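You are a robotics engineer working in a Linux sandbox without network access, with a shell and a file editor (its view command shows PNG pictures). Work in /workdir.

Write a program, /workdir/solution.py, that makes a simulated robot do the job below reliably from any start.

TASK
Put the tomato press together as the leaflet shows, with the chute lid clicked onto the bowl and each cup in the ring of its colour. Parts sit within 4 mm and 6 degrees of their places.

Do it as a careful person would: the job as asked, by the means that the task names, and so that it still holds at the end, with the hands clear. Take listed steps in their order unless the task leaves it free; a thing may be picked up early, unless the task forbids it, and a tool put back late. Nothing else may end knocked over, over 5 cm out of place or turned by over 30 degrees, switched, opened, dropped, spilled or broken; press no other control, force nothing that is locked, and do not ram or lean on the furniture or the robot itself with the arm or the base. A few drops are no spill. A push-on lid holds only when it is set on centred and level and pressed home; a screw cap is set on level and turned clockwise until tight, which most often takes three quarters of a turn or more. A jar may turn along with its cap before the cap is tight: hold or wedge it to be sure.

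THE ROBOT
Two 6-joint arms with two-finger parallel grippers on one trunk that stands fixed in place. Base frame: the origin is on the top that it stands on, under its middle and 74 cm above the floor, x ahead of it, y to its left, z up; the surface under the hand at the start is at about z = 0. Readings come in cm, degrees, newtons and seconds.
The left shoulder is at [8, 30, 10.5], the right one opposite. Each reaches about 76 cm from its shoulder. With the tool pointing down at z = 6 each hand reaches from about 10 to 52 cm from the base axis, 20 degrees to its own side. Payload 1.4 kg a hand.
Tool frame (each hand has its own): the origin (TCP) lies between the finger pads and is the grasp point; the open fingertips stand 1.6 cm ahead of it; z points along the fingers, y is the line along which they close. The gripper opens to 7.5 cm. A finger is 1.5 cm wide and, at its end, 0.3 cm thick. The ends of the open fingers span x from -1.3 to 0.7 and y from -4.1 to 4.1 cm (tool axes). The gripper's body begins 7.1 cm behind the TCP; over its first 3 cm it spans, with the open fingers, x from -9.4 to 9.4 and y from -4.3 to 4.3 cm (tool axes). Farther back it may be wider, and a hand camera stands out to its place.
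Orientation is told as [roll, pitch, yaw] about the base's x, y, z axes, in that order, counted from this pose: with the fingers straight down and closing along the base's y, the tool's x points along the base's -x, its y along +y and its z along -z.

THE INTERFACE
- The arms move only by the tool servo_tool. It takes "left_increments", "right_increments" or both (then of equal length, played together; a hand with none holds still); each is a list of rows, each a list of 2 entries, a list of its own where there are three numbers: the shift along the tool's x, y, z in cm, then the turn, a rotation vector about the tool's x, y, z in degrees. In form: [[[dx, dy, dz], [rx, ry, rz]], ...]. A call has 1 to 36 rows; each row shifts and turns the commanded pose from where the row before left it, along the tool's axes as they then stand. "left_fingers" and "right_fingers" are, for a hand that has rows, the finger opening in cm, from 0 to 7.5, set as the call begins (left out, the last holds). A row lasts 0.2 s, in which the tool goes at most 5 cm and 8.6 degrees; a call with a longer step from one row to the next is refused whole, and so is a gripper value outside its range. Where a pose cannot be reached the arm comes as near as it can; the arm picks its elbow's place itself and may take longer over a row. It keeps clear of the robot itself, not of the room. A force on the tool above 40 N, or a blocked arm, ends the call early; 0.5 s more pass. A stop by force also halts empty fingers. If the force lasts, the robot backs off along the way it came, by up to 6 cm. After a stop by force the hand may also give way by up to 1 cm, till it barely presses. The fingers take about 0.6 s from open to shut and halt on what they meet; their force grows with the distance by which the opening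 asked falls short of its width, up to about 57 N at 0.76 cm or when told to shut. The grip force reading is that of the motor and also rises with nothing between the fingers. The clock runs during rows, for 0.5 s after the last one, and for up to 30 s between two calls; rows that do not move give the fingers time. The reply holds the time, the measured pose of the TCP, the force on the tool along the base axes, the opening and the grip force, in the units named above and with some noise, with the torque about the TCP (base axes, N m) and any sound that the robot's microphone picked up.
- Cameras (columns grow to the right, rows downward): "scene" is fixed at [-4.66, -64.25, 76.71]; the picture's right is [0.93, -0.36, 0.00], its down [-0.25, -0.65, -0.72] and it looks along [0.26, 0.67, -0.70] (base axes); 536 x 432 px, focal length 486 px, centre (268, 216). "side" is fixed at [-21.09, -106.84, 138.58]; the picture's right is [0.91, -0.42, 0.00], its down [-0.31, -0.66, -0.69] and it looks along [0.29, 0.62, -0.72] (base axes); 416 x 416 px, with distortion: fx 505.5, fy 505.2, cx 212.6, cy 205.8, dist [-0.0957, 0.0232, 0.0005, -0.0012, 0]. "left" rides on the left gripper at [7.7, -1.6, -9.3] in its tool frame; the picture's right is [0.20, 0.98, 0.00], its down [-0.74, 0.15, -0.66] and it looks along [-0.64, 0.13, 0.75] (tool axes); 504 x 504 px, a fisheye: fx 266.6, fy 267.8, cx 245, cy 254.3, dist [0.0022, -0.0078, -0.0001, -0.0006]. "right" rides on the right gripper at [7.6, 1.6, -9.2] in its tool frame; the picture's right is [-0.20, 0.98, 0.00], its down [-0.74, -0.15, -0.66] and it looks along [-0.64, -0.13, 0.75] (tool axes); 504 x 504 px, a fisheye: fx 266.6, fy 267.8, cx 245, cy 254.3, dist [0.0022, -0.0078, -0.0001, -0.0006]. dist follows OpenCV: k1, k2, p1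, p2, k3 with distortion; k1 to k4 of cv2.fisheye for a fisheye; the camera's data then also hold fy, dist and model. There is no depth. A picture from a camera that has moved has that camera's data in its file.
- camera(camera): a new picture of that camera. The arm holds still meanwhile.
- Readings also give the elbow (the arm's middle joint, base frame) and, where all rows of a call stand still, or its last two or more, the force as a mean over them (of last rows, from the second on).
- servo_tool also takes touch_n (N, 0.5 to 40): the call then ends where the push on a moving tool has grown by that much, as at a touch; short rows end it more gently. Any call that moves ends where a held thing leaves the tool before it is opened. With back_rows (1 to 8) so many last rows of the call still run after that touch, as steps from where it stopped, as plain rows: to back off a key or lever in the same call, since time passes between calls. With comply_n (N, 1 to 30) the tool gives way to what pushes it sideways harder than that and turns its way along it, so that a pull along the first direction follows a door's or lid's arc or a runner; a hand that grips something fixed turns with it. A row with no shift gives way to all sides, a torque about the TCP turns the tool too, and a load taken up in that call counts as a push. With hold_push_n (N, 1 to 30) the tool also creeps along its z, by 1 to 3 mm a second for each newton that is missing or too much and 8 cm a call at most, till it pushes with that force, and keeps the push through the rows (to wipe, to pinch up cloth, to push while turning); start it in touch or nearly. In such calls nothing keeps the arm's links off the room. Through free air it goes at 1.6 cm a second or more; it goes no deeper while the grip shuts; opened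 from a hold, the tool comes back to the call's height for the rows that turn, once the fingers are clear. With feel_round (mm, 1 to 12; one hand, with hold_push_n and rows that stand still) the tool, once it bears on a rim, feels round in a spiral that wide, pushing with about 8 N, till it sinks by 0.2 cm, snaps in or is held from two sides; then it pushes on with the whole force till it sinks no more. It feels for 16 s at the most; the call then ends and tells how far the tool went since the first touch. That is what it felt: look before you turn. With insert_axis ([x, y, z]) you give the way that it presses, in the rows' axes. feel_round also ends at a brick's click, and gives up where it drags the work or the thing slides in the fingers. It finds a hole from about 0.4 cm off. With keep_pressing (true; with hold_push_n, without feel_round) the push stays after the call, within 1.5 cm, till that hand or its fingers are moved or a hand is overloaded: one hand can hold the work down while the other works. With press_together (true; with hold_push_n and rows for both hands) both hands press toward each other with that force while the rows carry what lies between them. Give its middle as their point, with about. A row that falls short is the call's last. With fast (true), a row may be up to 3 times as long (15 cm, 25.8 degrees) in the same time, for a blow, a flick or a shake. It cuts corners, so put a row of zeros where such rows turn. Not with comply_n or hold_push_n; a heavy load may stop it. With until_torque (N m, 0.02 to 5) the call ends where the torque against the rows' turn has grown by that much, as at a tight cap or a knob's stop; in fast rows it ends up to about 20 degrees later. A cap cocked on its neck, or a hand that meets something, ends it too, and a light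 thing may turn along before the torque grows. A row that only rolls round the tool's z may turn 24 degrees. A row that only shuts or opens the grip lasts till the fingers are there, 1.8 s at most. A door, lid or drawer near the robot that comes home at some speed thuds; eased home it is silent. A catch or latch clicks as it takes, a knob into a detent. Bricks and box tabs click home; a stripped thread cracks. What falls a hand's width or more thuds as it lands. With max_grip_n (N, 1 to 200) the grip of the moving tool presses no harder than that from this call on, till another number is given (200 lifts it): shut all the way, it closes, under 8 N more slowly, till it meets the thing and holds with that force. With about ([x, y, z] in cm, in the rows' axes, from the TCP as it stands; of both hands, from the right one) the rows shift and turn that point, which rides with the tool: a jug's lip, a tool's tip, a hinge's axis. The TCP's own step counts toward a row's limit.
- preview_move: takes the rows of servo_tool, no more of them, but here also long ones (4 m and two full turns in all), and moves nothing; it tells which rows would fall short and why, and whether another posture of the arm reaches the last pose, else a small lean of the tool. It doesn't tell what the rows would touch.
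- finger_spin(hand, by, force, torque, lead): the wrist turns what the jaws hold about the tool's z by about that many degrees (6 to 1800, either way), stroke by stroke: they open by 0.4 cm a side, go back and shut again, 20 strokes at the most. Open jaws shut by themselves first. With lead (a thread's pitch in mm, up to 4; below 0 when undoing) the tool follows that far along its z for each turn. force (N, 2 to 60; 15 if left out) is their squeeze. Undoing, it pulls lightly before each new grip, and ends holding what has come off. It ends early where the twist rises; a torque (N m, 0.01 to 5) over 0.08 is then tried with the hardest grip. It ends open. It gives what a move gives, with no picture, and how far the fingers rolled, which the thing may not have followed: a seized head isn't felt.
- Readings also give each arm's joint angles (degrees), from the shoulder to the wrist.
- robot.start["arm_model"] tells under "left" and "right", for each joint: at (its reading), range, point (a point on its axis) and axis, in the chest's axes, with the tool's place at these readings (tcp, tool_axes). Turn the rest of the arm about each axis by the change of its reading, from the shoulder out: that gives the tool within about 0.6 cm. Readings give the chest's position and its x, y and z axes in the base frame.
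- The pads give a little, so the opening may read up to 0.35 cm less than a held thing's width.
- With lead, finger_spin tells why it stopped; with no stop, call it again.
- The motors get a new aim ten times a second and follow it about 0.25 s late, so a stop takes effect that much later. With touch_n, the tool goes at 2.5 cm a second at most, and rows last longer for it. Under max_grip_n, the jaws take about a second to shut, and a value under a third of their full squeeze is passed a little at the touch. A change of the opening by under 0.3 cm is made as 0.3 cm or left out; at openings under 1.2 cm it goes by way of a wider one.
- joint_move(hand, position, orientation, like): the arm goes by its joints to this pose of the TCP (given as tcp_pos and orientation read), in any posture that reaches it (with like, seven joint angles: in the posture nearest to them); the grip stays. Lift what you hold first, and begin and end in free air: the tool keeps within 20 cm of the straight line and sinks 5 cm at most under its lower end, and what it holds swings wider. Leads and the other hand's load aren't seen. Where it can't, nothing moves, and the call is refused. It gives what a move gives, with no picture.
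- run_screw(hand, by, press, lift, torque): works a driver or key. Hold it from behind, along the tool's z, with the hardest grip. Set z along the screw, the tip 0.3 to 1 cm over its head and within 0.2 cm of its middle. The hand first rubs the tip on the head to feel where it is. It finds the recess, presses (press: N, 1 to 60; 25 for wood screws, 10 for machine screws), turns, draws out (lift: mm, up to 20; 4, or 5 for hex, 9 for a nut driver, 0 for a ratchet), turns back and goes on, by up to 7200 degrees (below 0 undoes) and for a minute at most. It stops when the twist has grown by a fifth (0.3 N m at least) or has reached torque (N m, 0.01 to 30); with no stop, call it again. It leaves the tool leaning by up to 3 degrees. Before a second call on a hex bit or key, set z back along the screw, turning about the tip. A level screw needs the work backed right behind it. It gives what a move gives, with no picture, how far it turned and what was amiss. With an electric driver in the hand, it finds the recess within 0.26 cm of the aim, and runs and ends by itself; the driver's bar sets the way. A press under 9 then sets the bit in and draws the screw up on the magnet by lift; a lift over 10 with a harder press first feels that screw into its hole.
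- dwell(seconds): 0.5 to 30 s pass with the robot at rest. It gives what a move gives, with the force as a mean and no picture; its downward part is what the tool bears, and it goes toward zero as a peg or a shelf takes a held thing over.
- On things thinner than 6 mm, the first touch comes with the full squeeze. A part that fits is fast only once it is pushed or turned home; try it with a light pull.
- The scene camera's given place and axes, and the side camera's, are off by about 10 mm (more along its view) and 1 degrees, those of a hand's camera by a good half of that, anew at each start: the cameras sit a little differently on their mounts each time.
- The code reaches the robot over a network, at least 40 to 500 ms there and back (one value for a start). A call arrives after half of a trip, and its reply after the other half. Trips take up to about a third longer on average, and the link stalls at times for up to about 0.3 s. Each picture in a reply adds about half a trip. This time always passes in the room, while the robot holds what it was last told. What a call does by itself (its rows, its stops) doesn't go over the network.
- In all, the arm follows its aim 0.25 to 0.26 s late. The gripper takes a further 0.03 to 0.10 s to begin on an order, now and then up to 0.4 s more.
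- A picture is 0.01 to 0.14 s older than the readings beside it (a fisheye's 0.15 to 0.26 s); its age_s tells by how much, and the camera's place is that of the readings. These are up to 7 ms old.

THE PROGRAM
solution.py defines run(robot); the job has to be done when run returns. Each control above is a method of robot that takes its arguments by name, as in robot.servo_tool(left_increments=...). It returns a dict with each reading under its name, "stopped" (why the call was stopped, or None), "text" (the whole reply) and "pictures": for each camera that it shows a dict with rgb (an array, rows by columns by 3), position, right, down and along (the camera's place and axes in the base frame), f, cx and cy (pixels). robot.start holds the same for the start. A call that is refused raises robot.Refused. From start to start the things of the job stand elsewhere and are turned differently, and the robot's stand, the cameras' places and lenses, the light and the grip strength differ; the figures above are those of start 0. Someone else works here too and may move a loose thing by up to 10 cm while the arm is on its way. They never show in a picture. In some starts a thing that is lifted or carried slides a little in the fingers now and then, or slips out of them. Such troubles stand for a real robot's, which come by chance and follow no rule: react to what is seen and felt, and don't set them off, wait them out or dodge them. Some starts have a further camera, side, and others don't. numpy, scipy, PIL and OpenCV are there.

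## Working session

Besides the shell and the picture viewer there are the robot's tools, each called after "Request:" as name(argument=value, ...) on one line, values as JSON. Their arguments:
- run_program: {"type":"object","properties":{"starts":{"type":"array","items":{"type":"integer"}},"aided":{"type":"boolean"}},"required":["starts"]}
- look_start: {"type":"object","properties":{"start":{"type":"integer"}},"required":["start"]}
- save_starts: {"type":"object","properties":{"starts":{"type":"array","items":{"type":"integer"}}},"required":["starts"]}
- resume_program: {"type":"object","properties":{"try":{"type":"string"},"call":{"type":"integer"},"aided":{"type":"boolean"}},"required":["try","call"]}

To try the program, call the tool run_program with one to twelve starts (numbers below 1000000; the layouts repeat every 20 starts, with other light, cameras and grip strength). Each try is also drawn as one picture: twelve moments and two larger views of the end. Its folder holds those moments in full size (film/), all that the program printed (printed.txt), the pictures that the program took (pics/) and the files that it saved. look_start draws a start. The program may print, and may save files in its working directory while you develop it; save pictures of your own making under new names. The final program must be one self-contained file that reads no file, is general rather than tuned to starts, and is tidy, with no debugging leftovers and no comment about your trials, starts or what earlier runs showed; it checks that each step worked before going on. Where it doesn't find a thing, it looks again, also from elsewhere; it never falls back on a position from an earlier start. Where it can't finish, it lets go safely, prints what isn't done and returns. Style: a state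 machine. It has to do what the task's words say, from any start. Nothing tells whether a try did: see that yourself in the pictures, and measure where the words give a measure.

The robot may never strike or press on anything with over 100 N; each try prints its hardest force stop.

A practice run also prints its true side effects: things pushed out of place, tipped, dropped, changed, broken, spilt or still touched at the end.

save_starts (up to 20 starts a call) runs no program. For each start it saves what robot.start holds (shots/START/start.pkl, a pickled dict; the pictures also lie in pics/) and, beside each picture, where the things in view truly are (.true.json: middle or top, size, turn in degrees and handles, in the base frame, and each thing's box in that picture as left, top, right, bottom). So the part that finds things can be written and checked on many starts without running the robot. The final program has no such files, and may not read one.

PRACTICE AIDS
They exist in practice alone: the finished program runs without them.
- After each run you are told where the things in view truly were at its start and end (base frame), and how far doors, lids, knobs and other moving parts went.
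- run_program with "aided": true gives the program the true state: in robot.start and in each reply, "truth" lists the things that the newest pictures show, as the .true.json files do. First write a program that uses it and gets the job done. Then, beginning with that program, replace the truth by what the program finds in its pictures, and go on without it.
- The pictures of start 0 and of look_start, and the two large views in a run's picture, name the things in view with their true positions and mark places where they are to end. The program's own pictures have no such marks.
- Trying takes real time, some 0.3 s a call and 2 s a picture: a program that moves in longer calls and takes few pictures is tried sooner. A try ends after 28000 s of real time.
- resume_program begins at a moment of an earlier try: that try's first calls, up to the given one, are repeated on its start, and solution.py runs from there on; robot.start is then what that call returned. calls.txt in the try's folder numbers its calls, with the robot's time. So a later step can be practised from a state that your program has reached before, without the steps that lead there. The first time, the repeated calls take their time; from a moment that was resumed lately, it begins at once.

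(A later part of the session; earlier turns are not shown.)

```bash
cd /workdir && cat src/j_job.py
```

```text
# ---------------------------------------------------------------- the job, as a state machine

LOOKOUTS = [(name, tucked(swing)) for name, swing in
            (("left", 15), ("right", 15), ("left", 60), ("right", 60), ("right", -35), ("left", -35))]
LOOKOUTS += [(name, np.array([swing, -2.0, 80, 84, 90, 0])) for name in SIDES for swing in (-20, 15, 50)]
MEETINGS = [pose(rot_x(90 * side), (40, 0, 27)) for side in SIDES.values()]
IN_HAND = sigmas(0.15, 0.15, 0.15, 2, 2, 2)
TURNED = sigmas(0, 0, 0, 0, 0, 15)
SET_DOWN = sigmas(0.15, 0.15, 0.3, 1.5, 1.5, 2)
JOSTLED = sigmas(0.04, 0.04, 0.01, 0.1, 0.1, 0.3)
MOVED_AT_MOST, CLOSE, NEAR, ALL_ROUND = 14, 21, 28, 60
LIGHT_PUSH = 3
CLICK_PUSHES = (12, 17, 22, 27, 32)
FEELING = [(radius, 0) for radius in (0.1, 0.2, 0.3, 0.4)]
FEELING += [(0.15, sign * turn) for turn in (0.7, 1.4, 2.1, 2.8) for sign in (1, -1)]
TRIES_A_GRIP, PATIENCE = 4, 14


class Job:
    """Each state is a method that returns the next one."""

    def __init__(self, robot):
        self.robot, belief = robot, Belief()
        self.scene = Scene(belief)
        self.arms = {name: Arm(robot, name, belief) for name in SIDES}
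        self.arm, self.view, self.plan, self.taken = self.arms["right"], None, None, None
        self.todo, self.done, self.undone = [], [], []
        self.lookouts, self.shunned, self.setbacks = list(LOOKOUTS), [], 0

    def run(self, state):
        while state is not None:
            try:
                state = state()
            except Stopped as why:
                state = self.setback(f"the arm was stopped: {why}", self.recover)

    # What the states share

    @property
    def step(self):
        return self.todo[0]

    @property
    def part(self):
        return self.scene.things[self.step.part]

    @property
    def hold(self):
        return self.plan.hold

    @property
    def holding(self):
        return bool(self.todo) and self.part.holder is self.arm

    def setback(self, what, state):
        """Goes on with that state, unless this step has gone wrong too often."""
        print(f"{self.step.part}: {what}" if self.todo else what)
        self.setbacks += 1
        if self.setbacks > PATIENCE + 4:
            return self.report
        return self.give_up if self.setbacks == PATIENCE else state

    def other(self, arm):
        return next(other for other in self.arms.values() if other is not arm)

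    def parked(self, arm):
        """The arm waits swung outward, and the more so where the things show that the table goes on."""
        edge = max(apply(t.world, t.points)[:, 1].dot(arm.side).max() for t in self.scene.known())
        return tucked(-80 if edge > 51 else -35)

    def room(self, arm, later=False):
        """What the arm has to keep clear of: the other one is parked, unless for now it holds a part out."""
        other = self.other(arm)
        return Room(self.scene, arm, other, None if self.scene.carries(other) and not later else self.parked(other))

    def plan_for(self, arm, step, near=None):
        return best_plan(self.room(arm), self.room(arm, later=True), step, self.shunned, near)

    def take_arm(self, arm):
        """Parks the other arm unless it holds a part, and works on with this one."""
        self.arm = self.other(arm)
        if np.abs(self.arm.q - self.parked(self.arm)).max() > 3 and not self.scene.carries(self.arm):
            self.go(self.parked(self.arm))
        self.arm = arm

    def way_to(self, posture, width):
        room = Room(self.scene, self.arm, self.other(self.arm))
        return room.route(posture, width, 2.0) or room.route(posture, width, 1.0)

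    def go(self, posture, opening=None):
        way = self.way_to(posture, max(self.arm.width, opening or 0))
        if way is None:
            raise Stopped("there is no clear way")
        self.arm.travel(way, fingers=opening)

    def lift(self):
        """Raises the hand a little, and until the part in it is clear of all that stands round it."""
        rise = clear_height(self.scene, self.part, self.part.world) - self.part.world[2, 3] if self.holding else 0
        self.arm.glide(raised(self.arm.world, max(rise, 2)), free=rise < 4)

    def hand_over(self, given):
        """The hand that has held the part out by this plan lets go of it, draws back, and is parked."""
        giver = given.arm
        giver.set_fingers(given.hold.width + given.hold.gape)
        giver.weight = 0
        giver.glide(shift(*self.part.world[:3, :3] @ given.away * 6) @ giver.world, free=False)
        self.take_arm(self.arm)

    def look(self, watched=None, reach=NEAR):
        """Takes a picture and follows the things near the hand in it; tells whether the watched one is there."""
        scene, arm = self.scene, self.arm
        self.view, missed = arm.look(), []
        seen = None if watched is None else scene.follow(arm, self.view, watched, unsure=True)
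        for thing in scene.known():
            near = norm((thing.world - arm.world)[:3, 3]) < reach and (thing.name not in TRAYS or reach > NEAR)
            if near and thing is not watched and scene.follow(arm, self.view, thing) is False:
                missed.append(thing)
        for thing in missed:
            if thing.astray and scene.follow(arm, self.view, thing, unsure=True):
                continue
            if thing.holder is None and thing.name not in TRAYS:
                scene.find(arm, self.view, thing, MOVED_AT_MOST)
        return seen

    def look_from(self, postures, watched=None, reach=ALL_ROUND):
        """Looks from the first of these postures that is well clear of everything and has a clear way to it."""
        arm = self.arm
        roomy = self.room(arm).gaps(np.array(postures), arm.width).min(1) > 2
        ways = (self.way_to(posture, arm.width) for posture in itertools.compress(postures, roomy))
        if way := next(filter(None, ways), None):
            arm.travel(way)
        return self.look(watched, reach)

    def look_better(self, thing, others=()):
        """Looks at a thing from that posture, close by or among the others, which shows most of it."""
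        arm, here, shown = self.arm, self.arm.q, []
        postures = np.array([*self.room(arm).detours(here, (-6, -3, 0, 5)), *others])
        for arm.q in postures:
            M, blockers = inv(arm.camera) @ thing.world, self.scene.blockers(arm, thing)
            shown.append(Outline(self.view, thing.solids, M, blockers).weight.sum())
        arm.q = here
        return self.look_from(postures[np.argsort(shown)[::-1]], thing, NEAR)

    def look_closely(self, thing):
        """Finds a flat thing anew from close above, where it shows how it lies."""
        middle = apply(thing.world, thing.middle)
        arm = min(self.arms.values(), key=lambda arm: norm(middle - arm.root[:3, 3]))
        bearing = heading(middle - arm.root[:3, 3])
        postures = arm.posture_for(np.array([
            pose(rot_z(bearing + turn) @ rot_y(-tilt) @ TOOL_DOWN, middle) @ shift(0, 0, -back)
            for back in (7, 11, 16) for tilt in (5, 25) for turn in (0, -40, 40, -80, 80)]))
        self.take_arm(arm)
        self.look_better(thing, postures[leeway(postures) > 2])
        self.scene.find(arm, self.view, thing, fallen=True)

    def search(self, thing):
        """Looks for a thing in the last picture, from above, and from the lookouts; tells whether it was found."""
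        scene, known = self.scene, thing.pose is not None
        if known and scene.find(self.arm, self.view, thing, MOVED_AT_MOST, fallen=True):
            return True
        lookouts = [(self.arm.name, facing(self.arm, thing))] if known else []
        lookouts += [(name, [posture]) for name, posture in LOOKOUTS if name == self.arm.name]
        lookouts += [(name, [posture]) for name, posture in LOOKOUTS if name != self.arm.name and not self.holding]
        for name, postures in lookouts:
            self.take_arm(self.arms[name])
            seen = self.look_from(postures, thing if known else None)
            if scene.find(self.arm, self.view, thing, fallen=True) or seen:
                return True
        return False

    def cheapest(self, step, start=None):
        """The best plan of either arm that has a way to the part, as it stands or if it stood at start."""
        part, stands = self.part, (self.part.pose, self.part.holder)
        if start is not None:
            part.pose, part.holder = start, None
        plans = filter(None, (self.plan_for(arm, step) for arm in self.arms.values() if arm is not part.holder))
        best = next((plan for plan in sorted(plans, key=lambda plan: plan.cost) if self.room(plan.arm).route(
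            plan.arm.posture_for(plan.before(part, STAND_OFF)), plan.hold.width + plan.hold.gape, 1.0)), None)
        part.pose, part.holder = stands
        return best

    def cheapest_of(self, steps, start=None):
        """The best plan, and its step, for any of some steps that are given with what they cost later on."""
        ways = [(cost + plan.cost, (plan, step)) for cost, step in steps if (plan := self.cheapest(step, start))]
        return min(ways, key=lambda way: way[0], default=(0, None))[1]

    def stopovers(self, places, tilt, turns):
        """Steps that leave the part at these places, tilted away from a shoulder or so many degrees off that way."""
        poses = [(cost, shift(*place[:3, 3]), heading((place - arm.root)[:2, 3]) + turn)
                 for cost, place in places for turn in turns for arm in self.arms.values()]
        return [(cost, self.step.set_aside(self.scene.base, at @ self.part.resting(rot_z(turn) @ rot_y(tilt))))
                for cost, at, turn in poses]

    def by_way_of(self, way):
        """Goes on with this plan and its step before the present one, or gives up if there is none."""
        if not way:
            return self.give_up
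        self.plan, step = way
        self.todo.insert(0, step)
        return self.reach

    def over_seat(self, height, x=0.0, y=0.0, turn=0.0):
        """The tool's pose that holds the part as it is to sit, at this height over its seat."""
        seat = seat_of(self.scene, self.step) @ spin(2, self.plan.turn + turn)
        return shift(x, y, height) @ seat @ inv(self.part.pose)

    def off_seat(self, step):
        """The pose of a step's part in the axes of its seat."""
        return inv(seat_of(self.scene, step)) @ self.scene.things[step.part].world

    def height(self):
        return self.part.world[2, 3] - seat_of(self.scene, self.step)[2, 3]

    def misfit(self, step):
        """How far a step's part is off its seat, as a share of what is allowed."""
        off = self.off_seat(step)
        turn = abs(wrap(heading(off[:, 0]) * 360 / step.period)) * step.period / 360
        return max(norm(off[:2, 3]) / 0.4, abs(off[2, 3]) / 0.45, tilt_of(off) / 5, turn / 5.5)

    def clicked(self):
        return "snap" in self.arm.heard or "click" in self.arm.heard

    def disturbed(self):
        """The finished steps whose parts have been moved off their seats since."""
        parts = [self.scene.things[step.part] for step in self.done]
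        return [step for step, part in zip(self.done, parts)
                if part.pose is None or self.scene.loose(part) and self.misfit(step) > 2]

    def still_there(self):
        """Takes a picture of the part where it stands, and finds its turn anew; tells whether it is there."""
        if self.part.features:
            self.scene.doubt(self.part, TURNED)
        return self.look(self.part)

    def still_held(self):
        """Takes a picture; tells whether it and the fingers' opening show the part in the hand.

        A soft ring is oval in the fingers, unless something in it holds them apart."""
        arm, part, hold = self.arm, self.part, self.hold
        part.solids = part.shape
        if arm.width < hold.shut + 0.1 and hold.shut:
            part.squash(part.pose[1, :3])
        self.look(part)
        if hold.shut:
            seen = self.scene.colour_shows(arm, self.view, part, inv(arm.mount) @ part.pose, FAINT_COLOUR)
            return seen and norm((part.pose @ self.plan.grip)[:3, 3]) < 1.2
        return 0.3 * hold.width < arm.width < hold.width + 0.8

    def missing(self, what):
        """Goes on to seek the part."""
        self.part.holder, self.part.pose, self.part.astray = None, self.part.world, True
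        return self.setback(what, self.seek)

    # The states

    def rise(self):
        """Both hands rise from the table."""
        for arm in self.arms.values():
            self.scene.fit_fingers(arm, View(self.robot.start["pictures"][arm.name]))
            tool, across = forward(arm.side, arm.q), rot_z(-arm.side * arm.q[0])[:, 1]
            lifted = pose(rot(-15 * across) @ tool[:3, :3], tool[:3, 3] + 7 * UP)
            arm.travel([inverse(arm.side, lifted), tucked(arm.q[0])])
            arm.align_aim(tucked(15))
        return self.survey

    def survey(self):
        """Looks over the table from one lookout after another, until every thing is found."""
        scene, trays_too = self.scene, len(LOOKOUTS) - len(self.lookouts) < 4
        missing = [thing for thing in scene.things.values() if thing.pose is None]
        if not self.lookouts or not any(trays_too or thing.name not in TRAYS for thing in missing):
            return self.begin
        name, posture = self.lookouts.pop(0)
        self.arm = self.arms[name]
        if self.other(self.arm).q[0] > 30 or self.other(self.arm).q[1] > -20:
            self.other(self.arm).travel([tucked(15)])
        self.arm.travel([posture])
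        self.view = self.arm.look()
        scene.fit_fingers(self.arm, self.view)
        for thing in scene.known():
            scene.follow(self.arm, self.view, thing)
        for thing in missing:
            scene.find(self.arm, self.view, thing)
        return self.survey

    def begin(self):
        """Lays the steps out for the base as it was found."""
        self.todo, self.lookouts = leaflet_steps(math.copysign(1, self.scene.red_side)), None
        if self.scene.base.pose is None:
            print("The base of the press was not found.")
            return self.report
        return self.choose

    def choose(self):
        """Picks the next step, and the arm and the grip for it."""
        again = self.disturbed()
        self.done = [step for step in self.done if step not in again]
        self.todo = again + [step for step in self.todo if not step.aside]
        if self.todo and self.part.pose is None:
            self.part.astray = True
        if self.scene.astray():
            return self.seek
        if not self.todo:
            return self.finish
        if self.part.flat and tilt_of(self.part.world) > 120:
            return self.turn_over
        self.plan = self.cheapest(self.step)
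        return self.reach if self.plan else self.setback("no grip takes it from where it is to its seat", self.relay)

    def seek(self):
        """Seeks the things that aren't where they were thought to be; with a part in the hand, only the base."""
        base = self.scene.base
        for thing in [base] if self.holding else self.scene.astray():
            if thing.astray and not self.search(thing):
                print(f"The {thing.name} was not found.")
                thing.astray = False
                if thing is not base:
                    thing.pose = thing.holder = None
                if thing is base or self.todo and thing is self.part:
                    return self.give_up
            elif thing.flat and norm((thing.world - self.arm.camera)[:3, 3]) > CLOSE:
                self.look_closely(thing)
        return self.carry if self.holding else self.choose

    def relay(self):
        """Finds a pose on the table by way of which the part can get to its seat.

        A part that has fallen over may have to be let go leaning, or first be laid down another way round."""
        step, part, base = self.step, self.part, self.scene.base
        upright = tilt_of(part.world) < 35 or not part.lying_tilts()
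        onward = [(plan.cost, place) for place in free_places(self.scene, part, 5)
                  if (plan := self.cheapest(step, place))]
        stands = [(cost, step.set_aside(base, place, step.period if upright else 10)) for cost, place in onward]
        way = self.cheapest_of(stands)
        if not way and not upright:
            leans = self.stopovers(onward[:3], part.safe_lean(), [0])
            lying = min(part.lying_tilts(), key=lambda tilt: abs(tilt - tilt_of(part.world)))
            way = self.cheapest_of(leans)
            for _, lay in self.stopovers(onward[:3], lying, [0, 50, -50, 100, -100]):
                if not way and (plan := self.cheapest(lay)) and self.cheapest_of(leans[:2], seat_of(self.scene, lay)):
                    way = plan, lay
        return self.by_way_of(way)

    def turn_over(self):
        """A ring that lies on its head is turned over by passing it from hand to hand."""
        return self.by_way_of(self.cheapest_of([(0, self.step.offer(self.scene.base, at)) for at in MEETINGS]))

    def reach(self):
        """Goes to the part, and sees from close by whether the grip still suits it."""
        arm, part = self.plan.arm, self.part
        self.take_arm(arm)
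        self.go(arm.posture_for(self.plan.before(part, STAND_OFF)), self.hold.width + self.hold.gape)
        seen = self.still_there()
        if seen is None:
            seen = self.look_better(part)
        if not seen:
            return self.missing("it isn't where it was")
        step = dataclasses.replace(self.step, holds=[self.hold])
        self.plan = self.plan_for(arm, step, arm.world)
        if self.plan is None:
            return self.setback("this hand can't take it as it stands", self.choose)
        way = gap(arm.world, self.plan.before(part, STAND_OFF))
        if norm(way[:3]) > 2.5 or norm(way[3:]) > 15:
            self.go(arm.posture_for(self.plan.before(part, STAND_OFF)))
        return self.grasp

    def grasp(self):
        """Lowers the fingers over the part, shuts them and lifts it."""
        step, arm, part, plan, hold = self.step, self.arm, self.part, self.plan, self.hold
        arm.glide(plan.before(part, 1.2), speed=1)
        if self.still_there() is False:
            return self.missing("it isn't where it was")
        arm.settle(plan.before(part, 0.6), np.zeros(3), 0.15, tries=4)
        arm.glide(plan.on(part), free=False)
        if norm((arm.world - plan.on(part))[:3, 3]) > 0.9:
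            arm.glide(plan.before(part, STAND_OFF), free=False)
            self.shunned.append(plan.grip)
            return self.setback("the fingers met it", self.reach)
        arm.settle(plan.on(part), np.zeros(3), 0.12, tries=2)
        arm.set_fingers(hold.shut)
        given = self.taken if self.scene.carries(self.other(arm)) else None
        self.plan = self.taken = plan.righted()
        self.scene.put(part, arm, part.world @ plan.grip @ inv(self.plan.grip), IN_HAND)
        arm.weight, arm.weight_at = step.weight, apply(part.pose, part.middle)
        if given:
            self.hand_over(given)
        self.lift()
        arm.heard = ""
        if self.still_held():
            return self.carry
        self.shunned.append(plan.grip)
        return self.lost

    def carry(self):
        """Takes the part to over its seat."""
        plan, planned = plan_as_held(self.room(self.arm), self.step, self.plan), self.part.pose
        if plan is None:
            return self.setback("as it is held, it can't be set on its seat", self.set_down)
        self.plan, seat = plan, seat_of(self.scene, self.step)
        self.go(self.arm.posture_for(self.over_seat(hover_height(self.scene, self.step))))
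        if not self.still_held():
            return self.lost
        if self.step.offered:
            self.shunned = []
            return self.choose
        if self.scene.base.astray or norm((seat_of(self.scene, self.step) - seat)[:3, 3]) > 3:
            return self.setback("the base has been moved", self.seek)
        slid = gap(planned, self.part.pose)
        if norm(slid[:3]) > 0.8 or norm(slid[3:]) > 8:
            return self.setback("it slid in the fingers", self.carry)
        return self.enter

    def enter(self):
        """Brings the part to just over its narrow fit, looks once more, and centres it."""
        step, arm, foot = self.step, self.arm, self.part.pose[:3, 3]
        if self.height() > step.entry + 3.5:
            arm.settle(self.over_seat(hover_height(self.scene, step) - 1), foot, 0.3)
        arm.glide(self.over_seat(step.entry + 0.8), speed=0.8)
        seat = seat_of(self.scene, step)
        if not self.still_held():
            return self.lost
        if self.scene.base.astray or norm((seat_of(self.scene, step) - seat)[:3, 3]) > 1.5:
            self.lift()
            return self.setback("the base has been moved", self.seek)
        arm.settle(self.over_seat(step.entry + 0.5), self.part.pose[:3, 3], 0.08)
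        arm.heard = ""
        return self.lower

    def lower(self):
        """Lowers the part with a light push, first into its narrow fit and then down to its seat."""
        step, drop = self.step, self.plan.drop
        for goal in sorted({max(step.entry - 1.2, drop), drop}, reverse=True):
            for push in (0, LIGHT_PUSH):
                if self.height() > goal + (0.25 if push else 0.1):
                    self.arm.glide(self.over_seat(goal), speed=0.4, free=False, push=push)
            if self.height() > goal + 0.5:
                return self.feel
        return self.press if step.clicks else self.release

    def feel(self):
        """The part bears on a rim: under a light push it is led round and turned until it sinks."""
        height = self.height()
        for radius, turn in FEELING:
            if turn and not self.step.play:
                break
            self.arm.glide(*(self.over_seat(height - 0.3, *rot_z(a)[:2, 0] * radius, turn * self.step.play)
                             for a in np.linspace(0, 360, 8)), free=False, push=LIGHT_PUSH)
            if self.height() < height - 0.3:
                self.scene.belief.turn(self.part, -(turn + 0.6 * np.sign(turn)) * self.step.play, 2)
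                return self.lower
        return self.setback("it doesn't go onto its seat", self.recover)

    def press(self):
        """Pushes straight down, harder each time, until the part clicks."""
        arm, tool = self.arm, self.over_seat(0)
        for push in CLICK_PUSHES:
            if not self.clicked():
                arm.glide(tool, free=False, push=push)
        arm.glide(arm.world, free=False)
        return self.release if self.clicked() else self.setback("it didn't click", self.recover)

    def release(self):
        """Opens the fingers and draws them off the part."""
        step, arm, part, scene = self.step, self.arm, self.part, self.scene
        away, turn = part.world[:3, :3] @ self.plan.away, heading(self.off_seat(step)[:, 0])
        rise = max(hover_height(scene, step) - self.height() - self.hold.depth - 3, 1)
        arm.set_fingers(self.hold.width + (self.hold.gape if step.aside else 0.8))
        arm.weight = 0
        scene.put(part, None if step.aside else scene.base, seat_of(scene, step) @ pose(rot_z(turn)), SET_DOWN)
        if 4 < tilt_of(part.world) < 35 and step.aside:
            scene.put(part, None, part.stood_up(), STANDING)
        scene.doubt(scene.things[step.host], JOSTLED)
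        off = shift(*away * (self.hold.depth + 0.5)) @ arm.world
        with contextlib.suppress(Stopped):
            arm.glide(off, raised(off, rise), speed=0.8, free=False)
        return self.check

    def check(self):
        """Sees whether the part sits on its seat; a ring's edges are so like its seat's that its colour must show."""
        self.part.astray = self.part.flat
        if not (self.look(self.part) or self.look_better(self.part)):
            return self.missing("it isn't to be seen on its seat")
        if not self.step.aside:
            if not (self.clicked() if self.step.clicks else self.misfit(self.step) < 1):
                self.shunned.append(self.plan.grip)
                return self.setback("it doesn't sit right", self.choose)
            self.done.append(self.step)
            self.setbacks = 0
        self.todo.pop(0)
        self.shunned = []
        return self.choose

    def lost(self):
        """The part is not in the fingers: it has fallen onto its seat, or onto the table."""
        part, arm = self.part, self.arm
        if norm(self.off_seat(self.step)[:2, 3]) < 1.5:
            return self.setback("it left the fingers over its seat", self.release)
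        self.scene.put(part, None, part.stood_up(), STANDING)
        arm.weight = 0
        arm.set_fingers(self.hold.width + self.hold.gape)
        self.look()
        return self.missing("it isn't in the fingers")

    def set_down(self):
        """Finds a free place on which the part can be set down, upright or else as it is held."""
        part, places = self.part, free_places(self.scene, self.part, 8)
        if self.step.aside and len(self.todo) > 1:
            self.todo.pop(0)
        rests = [part.resting(R) for R in [rot_x(180)] * part.flat + [part.world[:3, :3]]]
        for place in places + [shift(*place[:3, 3]) @ rest for rest in rests for place in places]:
            aside = self.step.set_aside(self.scene.base, place)
            if plan_as_held(self.room(self.arm), aside, self.plan):
                self.todo.insert(0, aside)
                return self.carry
        return self.report

    def recover(self):
        """The hand rises, looks, and takes the step up again; what keeps going wrong is tried with another grip."""
        with contextlib.suppress(Stopped):
            self.lift()
            self.arm.align_aim(self.arm.q)
        if self.lookouts is not None:
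            return self.survey
        if not self.holding:
            self.look()
            self.shunned += [self.plan.grip] if self.plan else []
            return self.choose
        if not self.still_held():
            return self.lost
        if self.setbacks % TRIES_A_GRIP:
            return self.carry
        self.shunned.append(self.plan.grip)
        return self.set_down

    def give_up(self):
        """Leaves the rest undone; a part that is held is set down first."""
        if self.taken and self.scene.carries(self.taken.arm):
            self.plan = self.taken
            self.take_arm(self.plan.arm)
        state = self.set_down() if self.holding else self.finish
        kept = 1 if state == self.carry else 0
        self.todo, self.undone = self.todo[:kept], self.undone + self.todo[kept:]
        return state

    def finish(self):
        """Both hands go clear, and a last look shows whether all is still in its place."""
        self.take_arm(self.arm)
        self.look_from(facing(self.arm, self.scene.base))
        if not self.undone and (self.scene.astray() or self.disturbed()):
            return self.setback("Something has been moved.", self.choose)
        return self.report

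    def report(self):
        left = [step.part for step in self.undone + self.todo if not step.aside]
        print("Not put in place: " + ", ".join(left) + "." if left else "The press is put together.")


def run(robot):
    job = Job(robot)
    job.run(job.rise)
```

```bash
cd /workdir && cat src/i_plan.py
```

```text
# ---------------------------------------------------------------- grips and ways

TURNS = np.arange(0, 360, 10)
DROPS = np.array([0, 0.3, 0.5, 0.7, 0.9, 1.1])
UNEASY = np.array([110, np.inf, np.inf, np.inf, 70, 130])
STAND_OFF, HOVER, FAR, LEAST_ROOM = 3.5, 2.0, 4.0, 0.15


@dataclasses.dataclass
class Hold:
    """A way to hold a part."""

    lip: tuple          # radius and height of the edge that the fingers pass; at radius 0 they take it across
    depth: float        # how far they pass it
    width: float        # of what they hold
    gape: float         # how much wider than that they are opened
    tilts: tuple        # of the tool from the upright
    lean: float = 0     # of the wall that they hold
    shut: float = 0     # the opening asked for to hold it
    slant: bool = False  # the fingers come and go along their own length, and not along the wall
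    upturned: bool = False  # they come from the part's foot
    askew: float = 0    # they come at this angle to the wall, and turn the part by it as they shut

    def stance(self, part):
        """The pose for which the part is gripped: its own, but a soft ring that leans is taken as if it lay level."""
        middle = shift(*part.middle)
        M = part.world @ middle
        if not self.shut or abs(M[2, 2]) < 0.5:
            return part.world
        return pose(turn_onto(M[:3, 2], UP * np.sign(M[2, 2])) @ M[:3, :3], M[:3, 3]) @ inv(middle)

    def grip(self, turn, side, tilt):
        """The tool's pose in the part's axes, and the way in which it comes off the part."""
        wall = rot_z(turn) @ rot_x(-side * (self.lean + self.askew))
        R = wall @ rot_y(-tilt) @ TOOL_DOWN
        tips = rot_z(turn) @ [0, side * self.lip[0], self.lip[1]]
        beyond = self.depth / 2 * math.tan(math.radians(tilt - 20)) if tilt < 55 else 1.2
        tips += wall @ [max(beyond, -1.2), 0, -self.depth]
        away = -R[:, 2] / max(math.cos(math.radians(tilt)), 0.7) if self.slant else wall[:, 2]
        axes = pose(rot_x(180), (0, 0, self.lip[1])) if self.upturned else np.eye(4)
        return axes @ pose(R, tips - R @ [-0.13, 0, 1.6]), axes[:3, :3] @ away

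    def for_setting_aside(self):
        """The same hold at all the tilts that may help to set a part down elsewhere, or to stand it up."""
        tilts = range(-15, 46, 15) if self.shut or self.lip[0] else range(-45, 121, 15)
        return dataclasses.replace(self, tilts=tilts, slant=not self.shut)


@dataclasses.dataclass(eq=False)
class Step:
    """A step of the leaflet."""

    part: str
    host: str           # what it sits on
    seat: np.ndarray    # its pose in the host's axes
    entry: float        # the height over the seat at which the narrow fit begins
    weight: float
    holds: list
    spares: tuple = ()  # further holds, good only for setting it aside
    period: int = 10    # it fits its seat at every so many degrees of turn
    play: float = 0     # how far it can turn either way in that fit
    clicks: bool = False
    aside: bool = False  # it is only set down on the table, to be taken anew
    offered: bool = False  # it isn't even set down, but held out to the other hand

    def set_aside(self, base, place, period=10):
        """The step that sets the same part down at a pose on the table."""
        holds = [hold.for_setting_aside() for hold in self.holds] + list(self.spares)
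        return Step(self.part, "base", inv(base.world) @ place, 0.5, self.weight, holds, period=period, aside=True)

    def offer(self, base, place):
        """The step that takes the same part as it lies on its head, and holds it out at a pose in the air."""
        step = self.set_aside(base, place)
        holds = [dataclasses.replace(hold, upturned=True) for hold in step.holds]
        return dataclasses.replace(step, holds=holds, offered=True)


def edgewise(radius, height):
    """The hold on a wide rim for which the tool lies nearly in the rim's plane."""
    return Hold((radius, height), 0.6, 0.7, 2.4, (55, 65, 72), slant=True)


def leaflet_steps(red_side):
    """The steps in their order; red_side is the side of the base (1 or -1) on which the red ring lies."""
    tilts = (10, 20, 30, 40, 50)
    cups = [Step(name, "base", shift(side * RING[0], RING[1], 0.45), 0.85, 0.5,
                 [Hold((3.26, 7.0), 1.6, 0.35, 2.0, (0, 10, 20, 30, 40), lean=3)],
                 spares=[Hold((0, 7.0), 3.0, 6.5, 1.0, range(45, 121, 15), slant=True)])
            for name, side in (("red cup", red_side), ("green cup", -red_side))]
    return cups + [
        Step("bowl", "base", shift(0, 0, 9.9), 1.8, 1.6, [Hold((5.33, 6.2), 2.0, 0.4, 2.0, tilts)],
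             spares=[edgewise(5.33, 6.2)], period=360, play=1.8),
        Step("seal", "base", shift(0, 0, 10.4), 1.3, 0.1,
             [Hold((0, 1.15), 0.87, 4.44, 1.1, (11, 14, 18, 22), shut=4.0)],
             spares=[Hold((1.83, 1.15), 0.7, 0.7, 1.4, (-12, -5, 5, 15, 30, 45), slant=True, askew=askew)
                     for askew in (0, 12, 25)]),
        Step("cage", "bowl", shift(0, 0, 0.5), 5.7, 0.6, [Hold((4.78, 6.38), 1.0, 0.4, 1.8, tilts)],
             spares=[edgewise(4.78, 6.38)], period=60),
        Step("sieve", "bowl", shift(0, 0, 0.5), 1.2, 0.9, [Hold((4.22, 7.6), 1.2, 0.45, 1.8, tilts)],
             spares=[edgewise(4.22, 7.6)]),
        Step("auger", "base", shift(0, 0, 11.75), 2.6, 0.9, [Hold((0, 7.4), 1.9, 1.52, 2.0, tilts)],
             spares=[Hold((0, 4.6), 2.4, 5.6, 1.8, range(60, 136, 15), slant=True)], period=60, play=10),
        Step("lid", "bowl", shift(0, 0, 5.4), 0.9, 1.0, [Hold((0, 8.5), 2.8, 4.86, 2.2, tilts + (60,))], clicks=True),
        Step("funnel", "lid", shift(0, 0, 7.2), 1.3, 0.5,
             [Hold((5.18, 3.6), 1.8, 0.25, 1.7, (-20, 0, 20, 40), lean=48)]),
        Step("pusher", "lid", shift(0, 0, 4.25), 4.6, 1.0, [Hold((0, 7.9), 2.2, 2.56, 2.0, (30, 40, 50, 60))],
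             spares=[Hold((0, 4.3), 1.9, 3.84, 2.0, range(60, 136, 15), slant=True)])]


def tucked(swing):
    """A posture that is high and near the shoulder, with the camera on the table."""
    return np.array([swing, -27, 100, 85, 90, 0], float)


def facing(arm, thing):
    """Tucked postures: the first is swung toward a thing, the others ever farther outward."""
    swing = np.clip(-arm.side * heading((thing.world - arm.root)[:2, 3]), -80, 60)
    return [tucked(outward) for outward in np.arange(swing, -81, -12)]


def raised(M, by):
    return shift(0, 0, by) @ M


class Room:
    """What an arm has to keep clear of, with the other arm as it stands or else parked in a given posture."""

    def __init__(self, scene, arm, other, parked=None):
        self.scene, self.arm = scene, arm
        meeting, other_posture = (scene.carries(other), other.q) if parked is None else (False, parked)
        self.solids = [(MAST, np.eye(4), 0)] + [(t.bulk, t.world, LEAST_ROOM * t.flat) for t in scene.known()
                                                if t.holder is not arm and (meeting or t.holder is not other)]
        self.load = [np.pad(apply(t.pose, t.points[::len(t.points) // 150 + 1]), ((0, 0), (0, 1)))
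                     for t in scene.known() if t.holder is arm]
        feet = [apply(t.world, t.points)[:, 2].min() for t in scene.known() if t.small]
        self.floor = min(feet + [0.3]) - LEAST_ROOM
        berth, sparse = (0.7, 1) if meeting else (4, 7)
        hand = placed(other.true_tool(other_posture), gripper_balls(other.side, other.width))
        self.other = np.r_[self.links(other, other_posture), hand[hand[:, 3] > 0], hand[::sparse]] + [0, 0, 0, berth]

    @staticmethod
    def links(arm, q):
        frames = link_frames(arm.side, q)
        return np.concatenate([placed(frames[k], balls) for k, balls in LINK_BALLS.items()], -2)

    def gaps(self, q, width, loaded=True):
        """For each posture, the room left to the table, to the other arm, to each thing and to itself, up to FAR."""
        hand = np.vstack([gripper_balls(self.arm.side, width), *(self.load if loaded else [])])
        links, hand, bulky = self.links(self.arm, q), placed(self.arm.true_tool(q), hand), hand[:, 3] > 0
        body, upper_arm = hand[:, bulky, None], links[:, None, :len(LINK_BALLS[1])]
        to_itself = (norm((body - upper_arm)[..., :3], axis=-1) - (body + upper_arm)[..., 3]).min((1, 2)) + 0.3
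        balls = np.concatenate([hand, links], 1)
        centres, radii = balls[..., :3].reshape(-1, 3), balls[..., 3].ravel()
        near = norm(centres - self.other[:, :3].mean(0), axis=1) < 40
        to_arm = np.full(len(centres), np.inf)
        to_arm[near] = (cdist(centres[near], self.other[:, :3]) - self.other[:, 3]).min(1)
        to_things = [distance_to(solids, M, centres, FAR + radii) + give for solids, M, give in self.solids]
        gaps = [centres[:, 2] - self.floor, to_arm] + to_things
        gaps = (np.array(gaps) - radii).reshape(len(gaps), len(q), -1).min(2)
        return np.minimum(np.c_[gaps.T, to_itself], FAR)

    def strain(self, tools, width, least=LEAST_ROOM):
        """For rows of tool poses, the cost of each pose: it grows near the joints' limits and near things.

        It is infinite for the whole row where one of its poses is out of reach."""
        q = self.arm.posture_for(tools)
        reached = norm((self.arm.true_tool(q) - tools)[..., :3, 3], axis=-1) < 0.1
        slack = np.where(reached, leeway(q), -1)
        cost = 4 * np.exp(-np.maximum(slack, 0) / 5) + (((q - [0, 0, 0, 0, 90, 0]) / UNEASY) ** 2).sum(-1)
        fine = slack.min(1) > 1
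        cost[~fine] = np.inf
        if fine.any():
            gaps = self.gaps(q[fine].reshape(-1, 6), width, loaded=False).reshape(fine.sum(), q.shape[1], -1)
            cost[fine] += np.where(gaps.min(2) > least, 5 * np.exp(-gaps / 0.7).sum(2), np.inf)
        return cost

    def detours(self, q, backs=(0, 7)):
        """Postures over this one, and between it and the tucked one."""
        tool, out = forward(self.arm.side, q), [tucked(q[0]), (q + tucked(q[0])) / 2]
        across = rot_z(-self.arm.side * q[0])[:, 1]
        for rise, back in itertools.product((2.5, 5, 8, 12, 17), backs):
            for pitch in (0, 10, 20, 30, 40):
                place = tool[:3, 3] + rise * UP - back * np.cross(across, UP)
                higher = pose(rot(-pitch * across) @ tool[:3, :3], place)
                if leeway(inverse(self.arm.side, higher)) > 1:
                    out.append(inverse(self.arm.side, higher))
                    break
        return out

    def route(self, goal, width, margin):
        """The postures that lead the arm clear of everything to goal, or None."""
        side, nodes = self.arm.side, [self.arm.q] + self.detours(self.arm.q)
        first = len(nodes)
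        nodes += self.detours(goal) + [goal]
        ends = np.array([nodes[0], goal])
        end_gaps, end_places = self.gaps(ends, width), forward(side, ends)[:, :3, 3]

        @functools.cache
        def length(i, j):
            return way_length(side, nodes[i], nodes[j])

        @functools.cache
        def clear(i, j):
            q = np.linspace(nodes[i], nodes[j], int(length(i, j) / 1.5) + 2)
            away = cdist(forward(side, q)[:, :3, 3], end_places)[..., None]
            needed = np.minimum(end_gaps - 0.3 * np.abs(end_gaps) - 0.15 + 0.06 * margin * away, margin).min(1)
            return all((self.gaps(q[some], width) > needed[some]).all() for some in (np.s_[1::4], np.s_[:]))

        last = len(nodes) - 1
        ways = [(0, last)] + [(0, k, last) for k in range(1, last)]
        ways += [(0, i, j, last) for i in range(1, first) for j in range(first, last)]
        for way in sorted(ways, key=lambda w: sum(length(*leg) + 4 for leg in zip(w, w[1:]))):
            if all(clear(*leg) for leg in sorted(zip(way, way[1:]), key=lambda leg: length(*leg))):
                return [nodes[k] for k in way[1:]]
        return None


@dataclasses.dataclass
class Plan:
    arm: Arm
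    hold: Hold
    choice: tuple       # of the hold's turns, sides and tilts
    grip: np.ndarray    # the tool's pose in the part's axes
    away: np.ndarray    # the way off the part, in its axes
    turn: float         # of the part on its seat
    drop: float         # the height over the seat at which it is let go
    cost: float

    def before(self, part, distance):
        """The tool's pose when its fingers are that far off the part."""
        return self.hold.stance(part) @ shift(*self.away * (self.hold.depth + distance)) @ self.grip

    def on(self, part):
        """The tool's pose when it holds the part."""
        return self.hold.stance(part) @ self.grip

    def righted(self):
        """The plan for the part as it sits once the fingers are shut."""
        grip, away = dataclasses.replace(self.hold, askew=0).grip(*self.choice)
        return dataclasses.replace(self, grip=grip, away=away)


def seat_of(scene, step):
    return scene.things[step.host].world @ step.seat


def clear_height(scene, part, place):
    """The height at which a part that rises from this place is clear of all that stands round it."""
    points = np.concatenate([apply(t.world, t.points) for t in scene.known() if t is not part])
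    under = norm((points - place[:3, 3])[:, :2], axis=1) < part.foot + 0.3
    return points[under, 2].max(initial=0) + 0.3 + HOVER


def hover_height(scene, step):
    """How high over its seat a part is clear of all that stands round the seat."""
    seat = seat_of(scene, step)
    return max(clear_height(scene, scene.things[step.part], seat) - seat[2, 3], step.entry + HOVER)


def put_costs(room, step, hold, grips, least=LEAST_ROOM):
    """For tool poses in the seat's axes: what it costs to set the part down so, and from what height it drops.

    One that is held out is best held aslant, which leaves the other hand an easy way to it."""
    heights = np.r_[DROPS, np.linspace(DROPS[-1], hover_height(room.scene, step), 4)[1:]]
    lifts = np.array([shift(0, 0, h) for h in heights])
    strain = room.strain(lifts @ seat_of(room.scene, step) @ grips[:, None], hold.width + 0.6, least)
    costs = np.maximum.accumulate(strain[:, ::-1], axis=1)[:, ::-1][:, :len(DROPS)] + 2.5 * DROPS
    return costs.min(1) + 4 * step.offered * grips[:, 1, 1] ** 6, DROPS[costs.argmin(1)]


def best_plan(room, later_room, step, shunned, near):
    """The grip with which this arm can best take the part where it stands, and set it on its seat.

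    Grips like the shunned ones cost more, and so do those far from the tool's pose near."""
    part, best = room.scene.things[step.part], None
    fits = (TURNS - TURNS[:, None]) % step.period == 0
    for hold in step.holds:
        for tilt, side in itertools.product(hold.tilts, (-1, 1) if hold.lip[0] else (1,)):
            grips, aways = (np.array(v) for v in zip(*(hold.grip(turn, side, tilt) for turn in TURNS)))
            backs = np.array([[shift(*away * d) for d in (0, hold.depth, hold.depth + STAND_OFF)] for away in aways])
            tools = hold.stance(part) @ backs @ grips[:, None]
            take = room.strain(tools, hold.width + hold.gape).max(1) + abs(tilt - 25) / 40
            skew = np.abs(tools[:, 0, :3, 1] @ part.world[:3, 2]) * bool(hold.shut)
            take += np.where(skew < 0.25, 8 * skew, np.inf) + hold.askew / 10
            for earlier in shunned:
                take += 3 * np.exp(-norm((grips - earlier)[:, :3, :3], axis=(1, 2)) / 0.5)
            if near is not None:
                take += np.minimum(norm((tools[:, -1] - near) * [4, 4, 4, 0.5], axis=(1, 2)), 2.5)
            if take.min() >= (best.cost if best else np.inf):
                continue
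            put, drops = put_costs(later_room, step, hold, grips)
            costs = np.where(fits, take[:, None] + put, np.inf)
            i, j = np.unravel_index(costs.argmin(), costs.shape)
            if costs[i, j] < (best.cost if best else np.inf):
                best = Plan(room.arm, hold, (TURNS[i], side, tilt), grips[i], aways[i],
                            TURNS[j] - TURNS[i], drops[j], costs[i, j])
    return best


def plan_as_held(room, step, plan):
    """The plan again, for the way in which the part truly sits in the fingers; None if it can't be set down so."""
    turns = (plan.turn + TURNS)[TURNS % step.period == 0]
    grips = spin(2, turns) @ inv(room.scene.things[step.part].pose)
    put, drops = put_costs(room, step, plan.hold, grips, least=-0.1)
    put += np.minimum(np.abs(wrap(turns - plan.turn)) / 20, 1.5)
    k = put.argmin()
    return dataclasses.replace(plan, turn=turns[k], drop=drops[k]) if np.isfinite(put[k]) else None


def free_places(scene, part, count):
    """Level, roomy places among the things, and at a handy distance from a shoulder, for a part to stand on."""
    things = [t for t in scene.known() if t is not part]
    bounds = ConvexHull(np.concatenate([apply(t.world, t.points)[:, :2] for t in things])).equations
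    places = TABLE[::37]
    places = places[(places @ bounds[:, :2].T + bounds[:, 2]).max(1) < -part.foot]
    places = np.c_[places, np.zeros(len(places))]
    for tray in (t for t in things if t.name in TRAYS):
        places[np.abs(apply(inv(tray.world), places))[:, :2].max(1) < tray.foot, 2] = part.stands_at
    R = rot_z(heading(scene.base.world[:, 0]))
    outline = part.points[::len(part.points) // 80 + 1] @ R.T
    points = (places[:, None] + outline).reshape(-1, 3)
    rooms = [distance_to(t.bulk, t.world, points, 3).reshape(len(places), -1).min(1) + 1.5 * (t.name in TRAYS)
             for t in things]
    rooms = np.min(rooms, axis=0)
    to_shoulders = cdist(places[:, :2], [(6, 30), (6, -30)])
    worth = rooms - np.abs(to_shoulders - 36).min(1) / 6 - np.maximum(to_shoulders.max(1) - 55, 0) / 15
    chosen = []
    for k in np.argsort(-worth):
        if rooms[k] > 2 and len(chosen) < count and all(norm(places[k] - p) > 8 for p in chosen):
            chosen.append(places[k])
    return [pose(R, p) for p in chosen]
```

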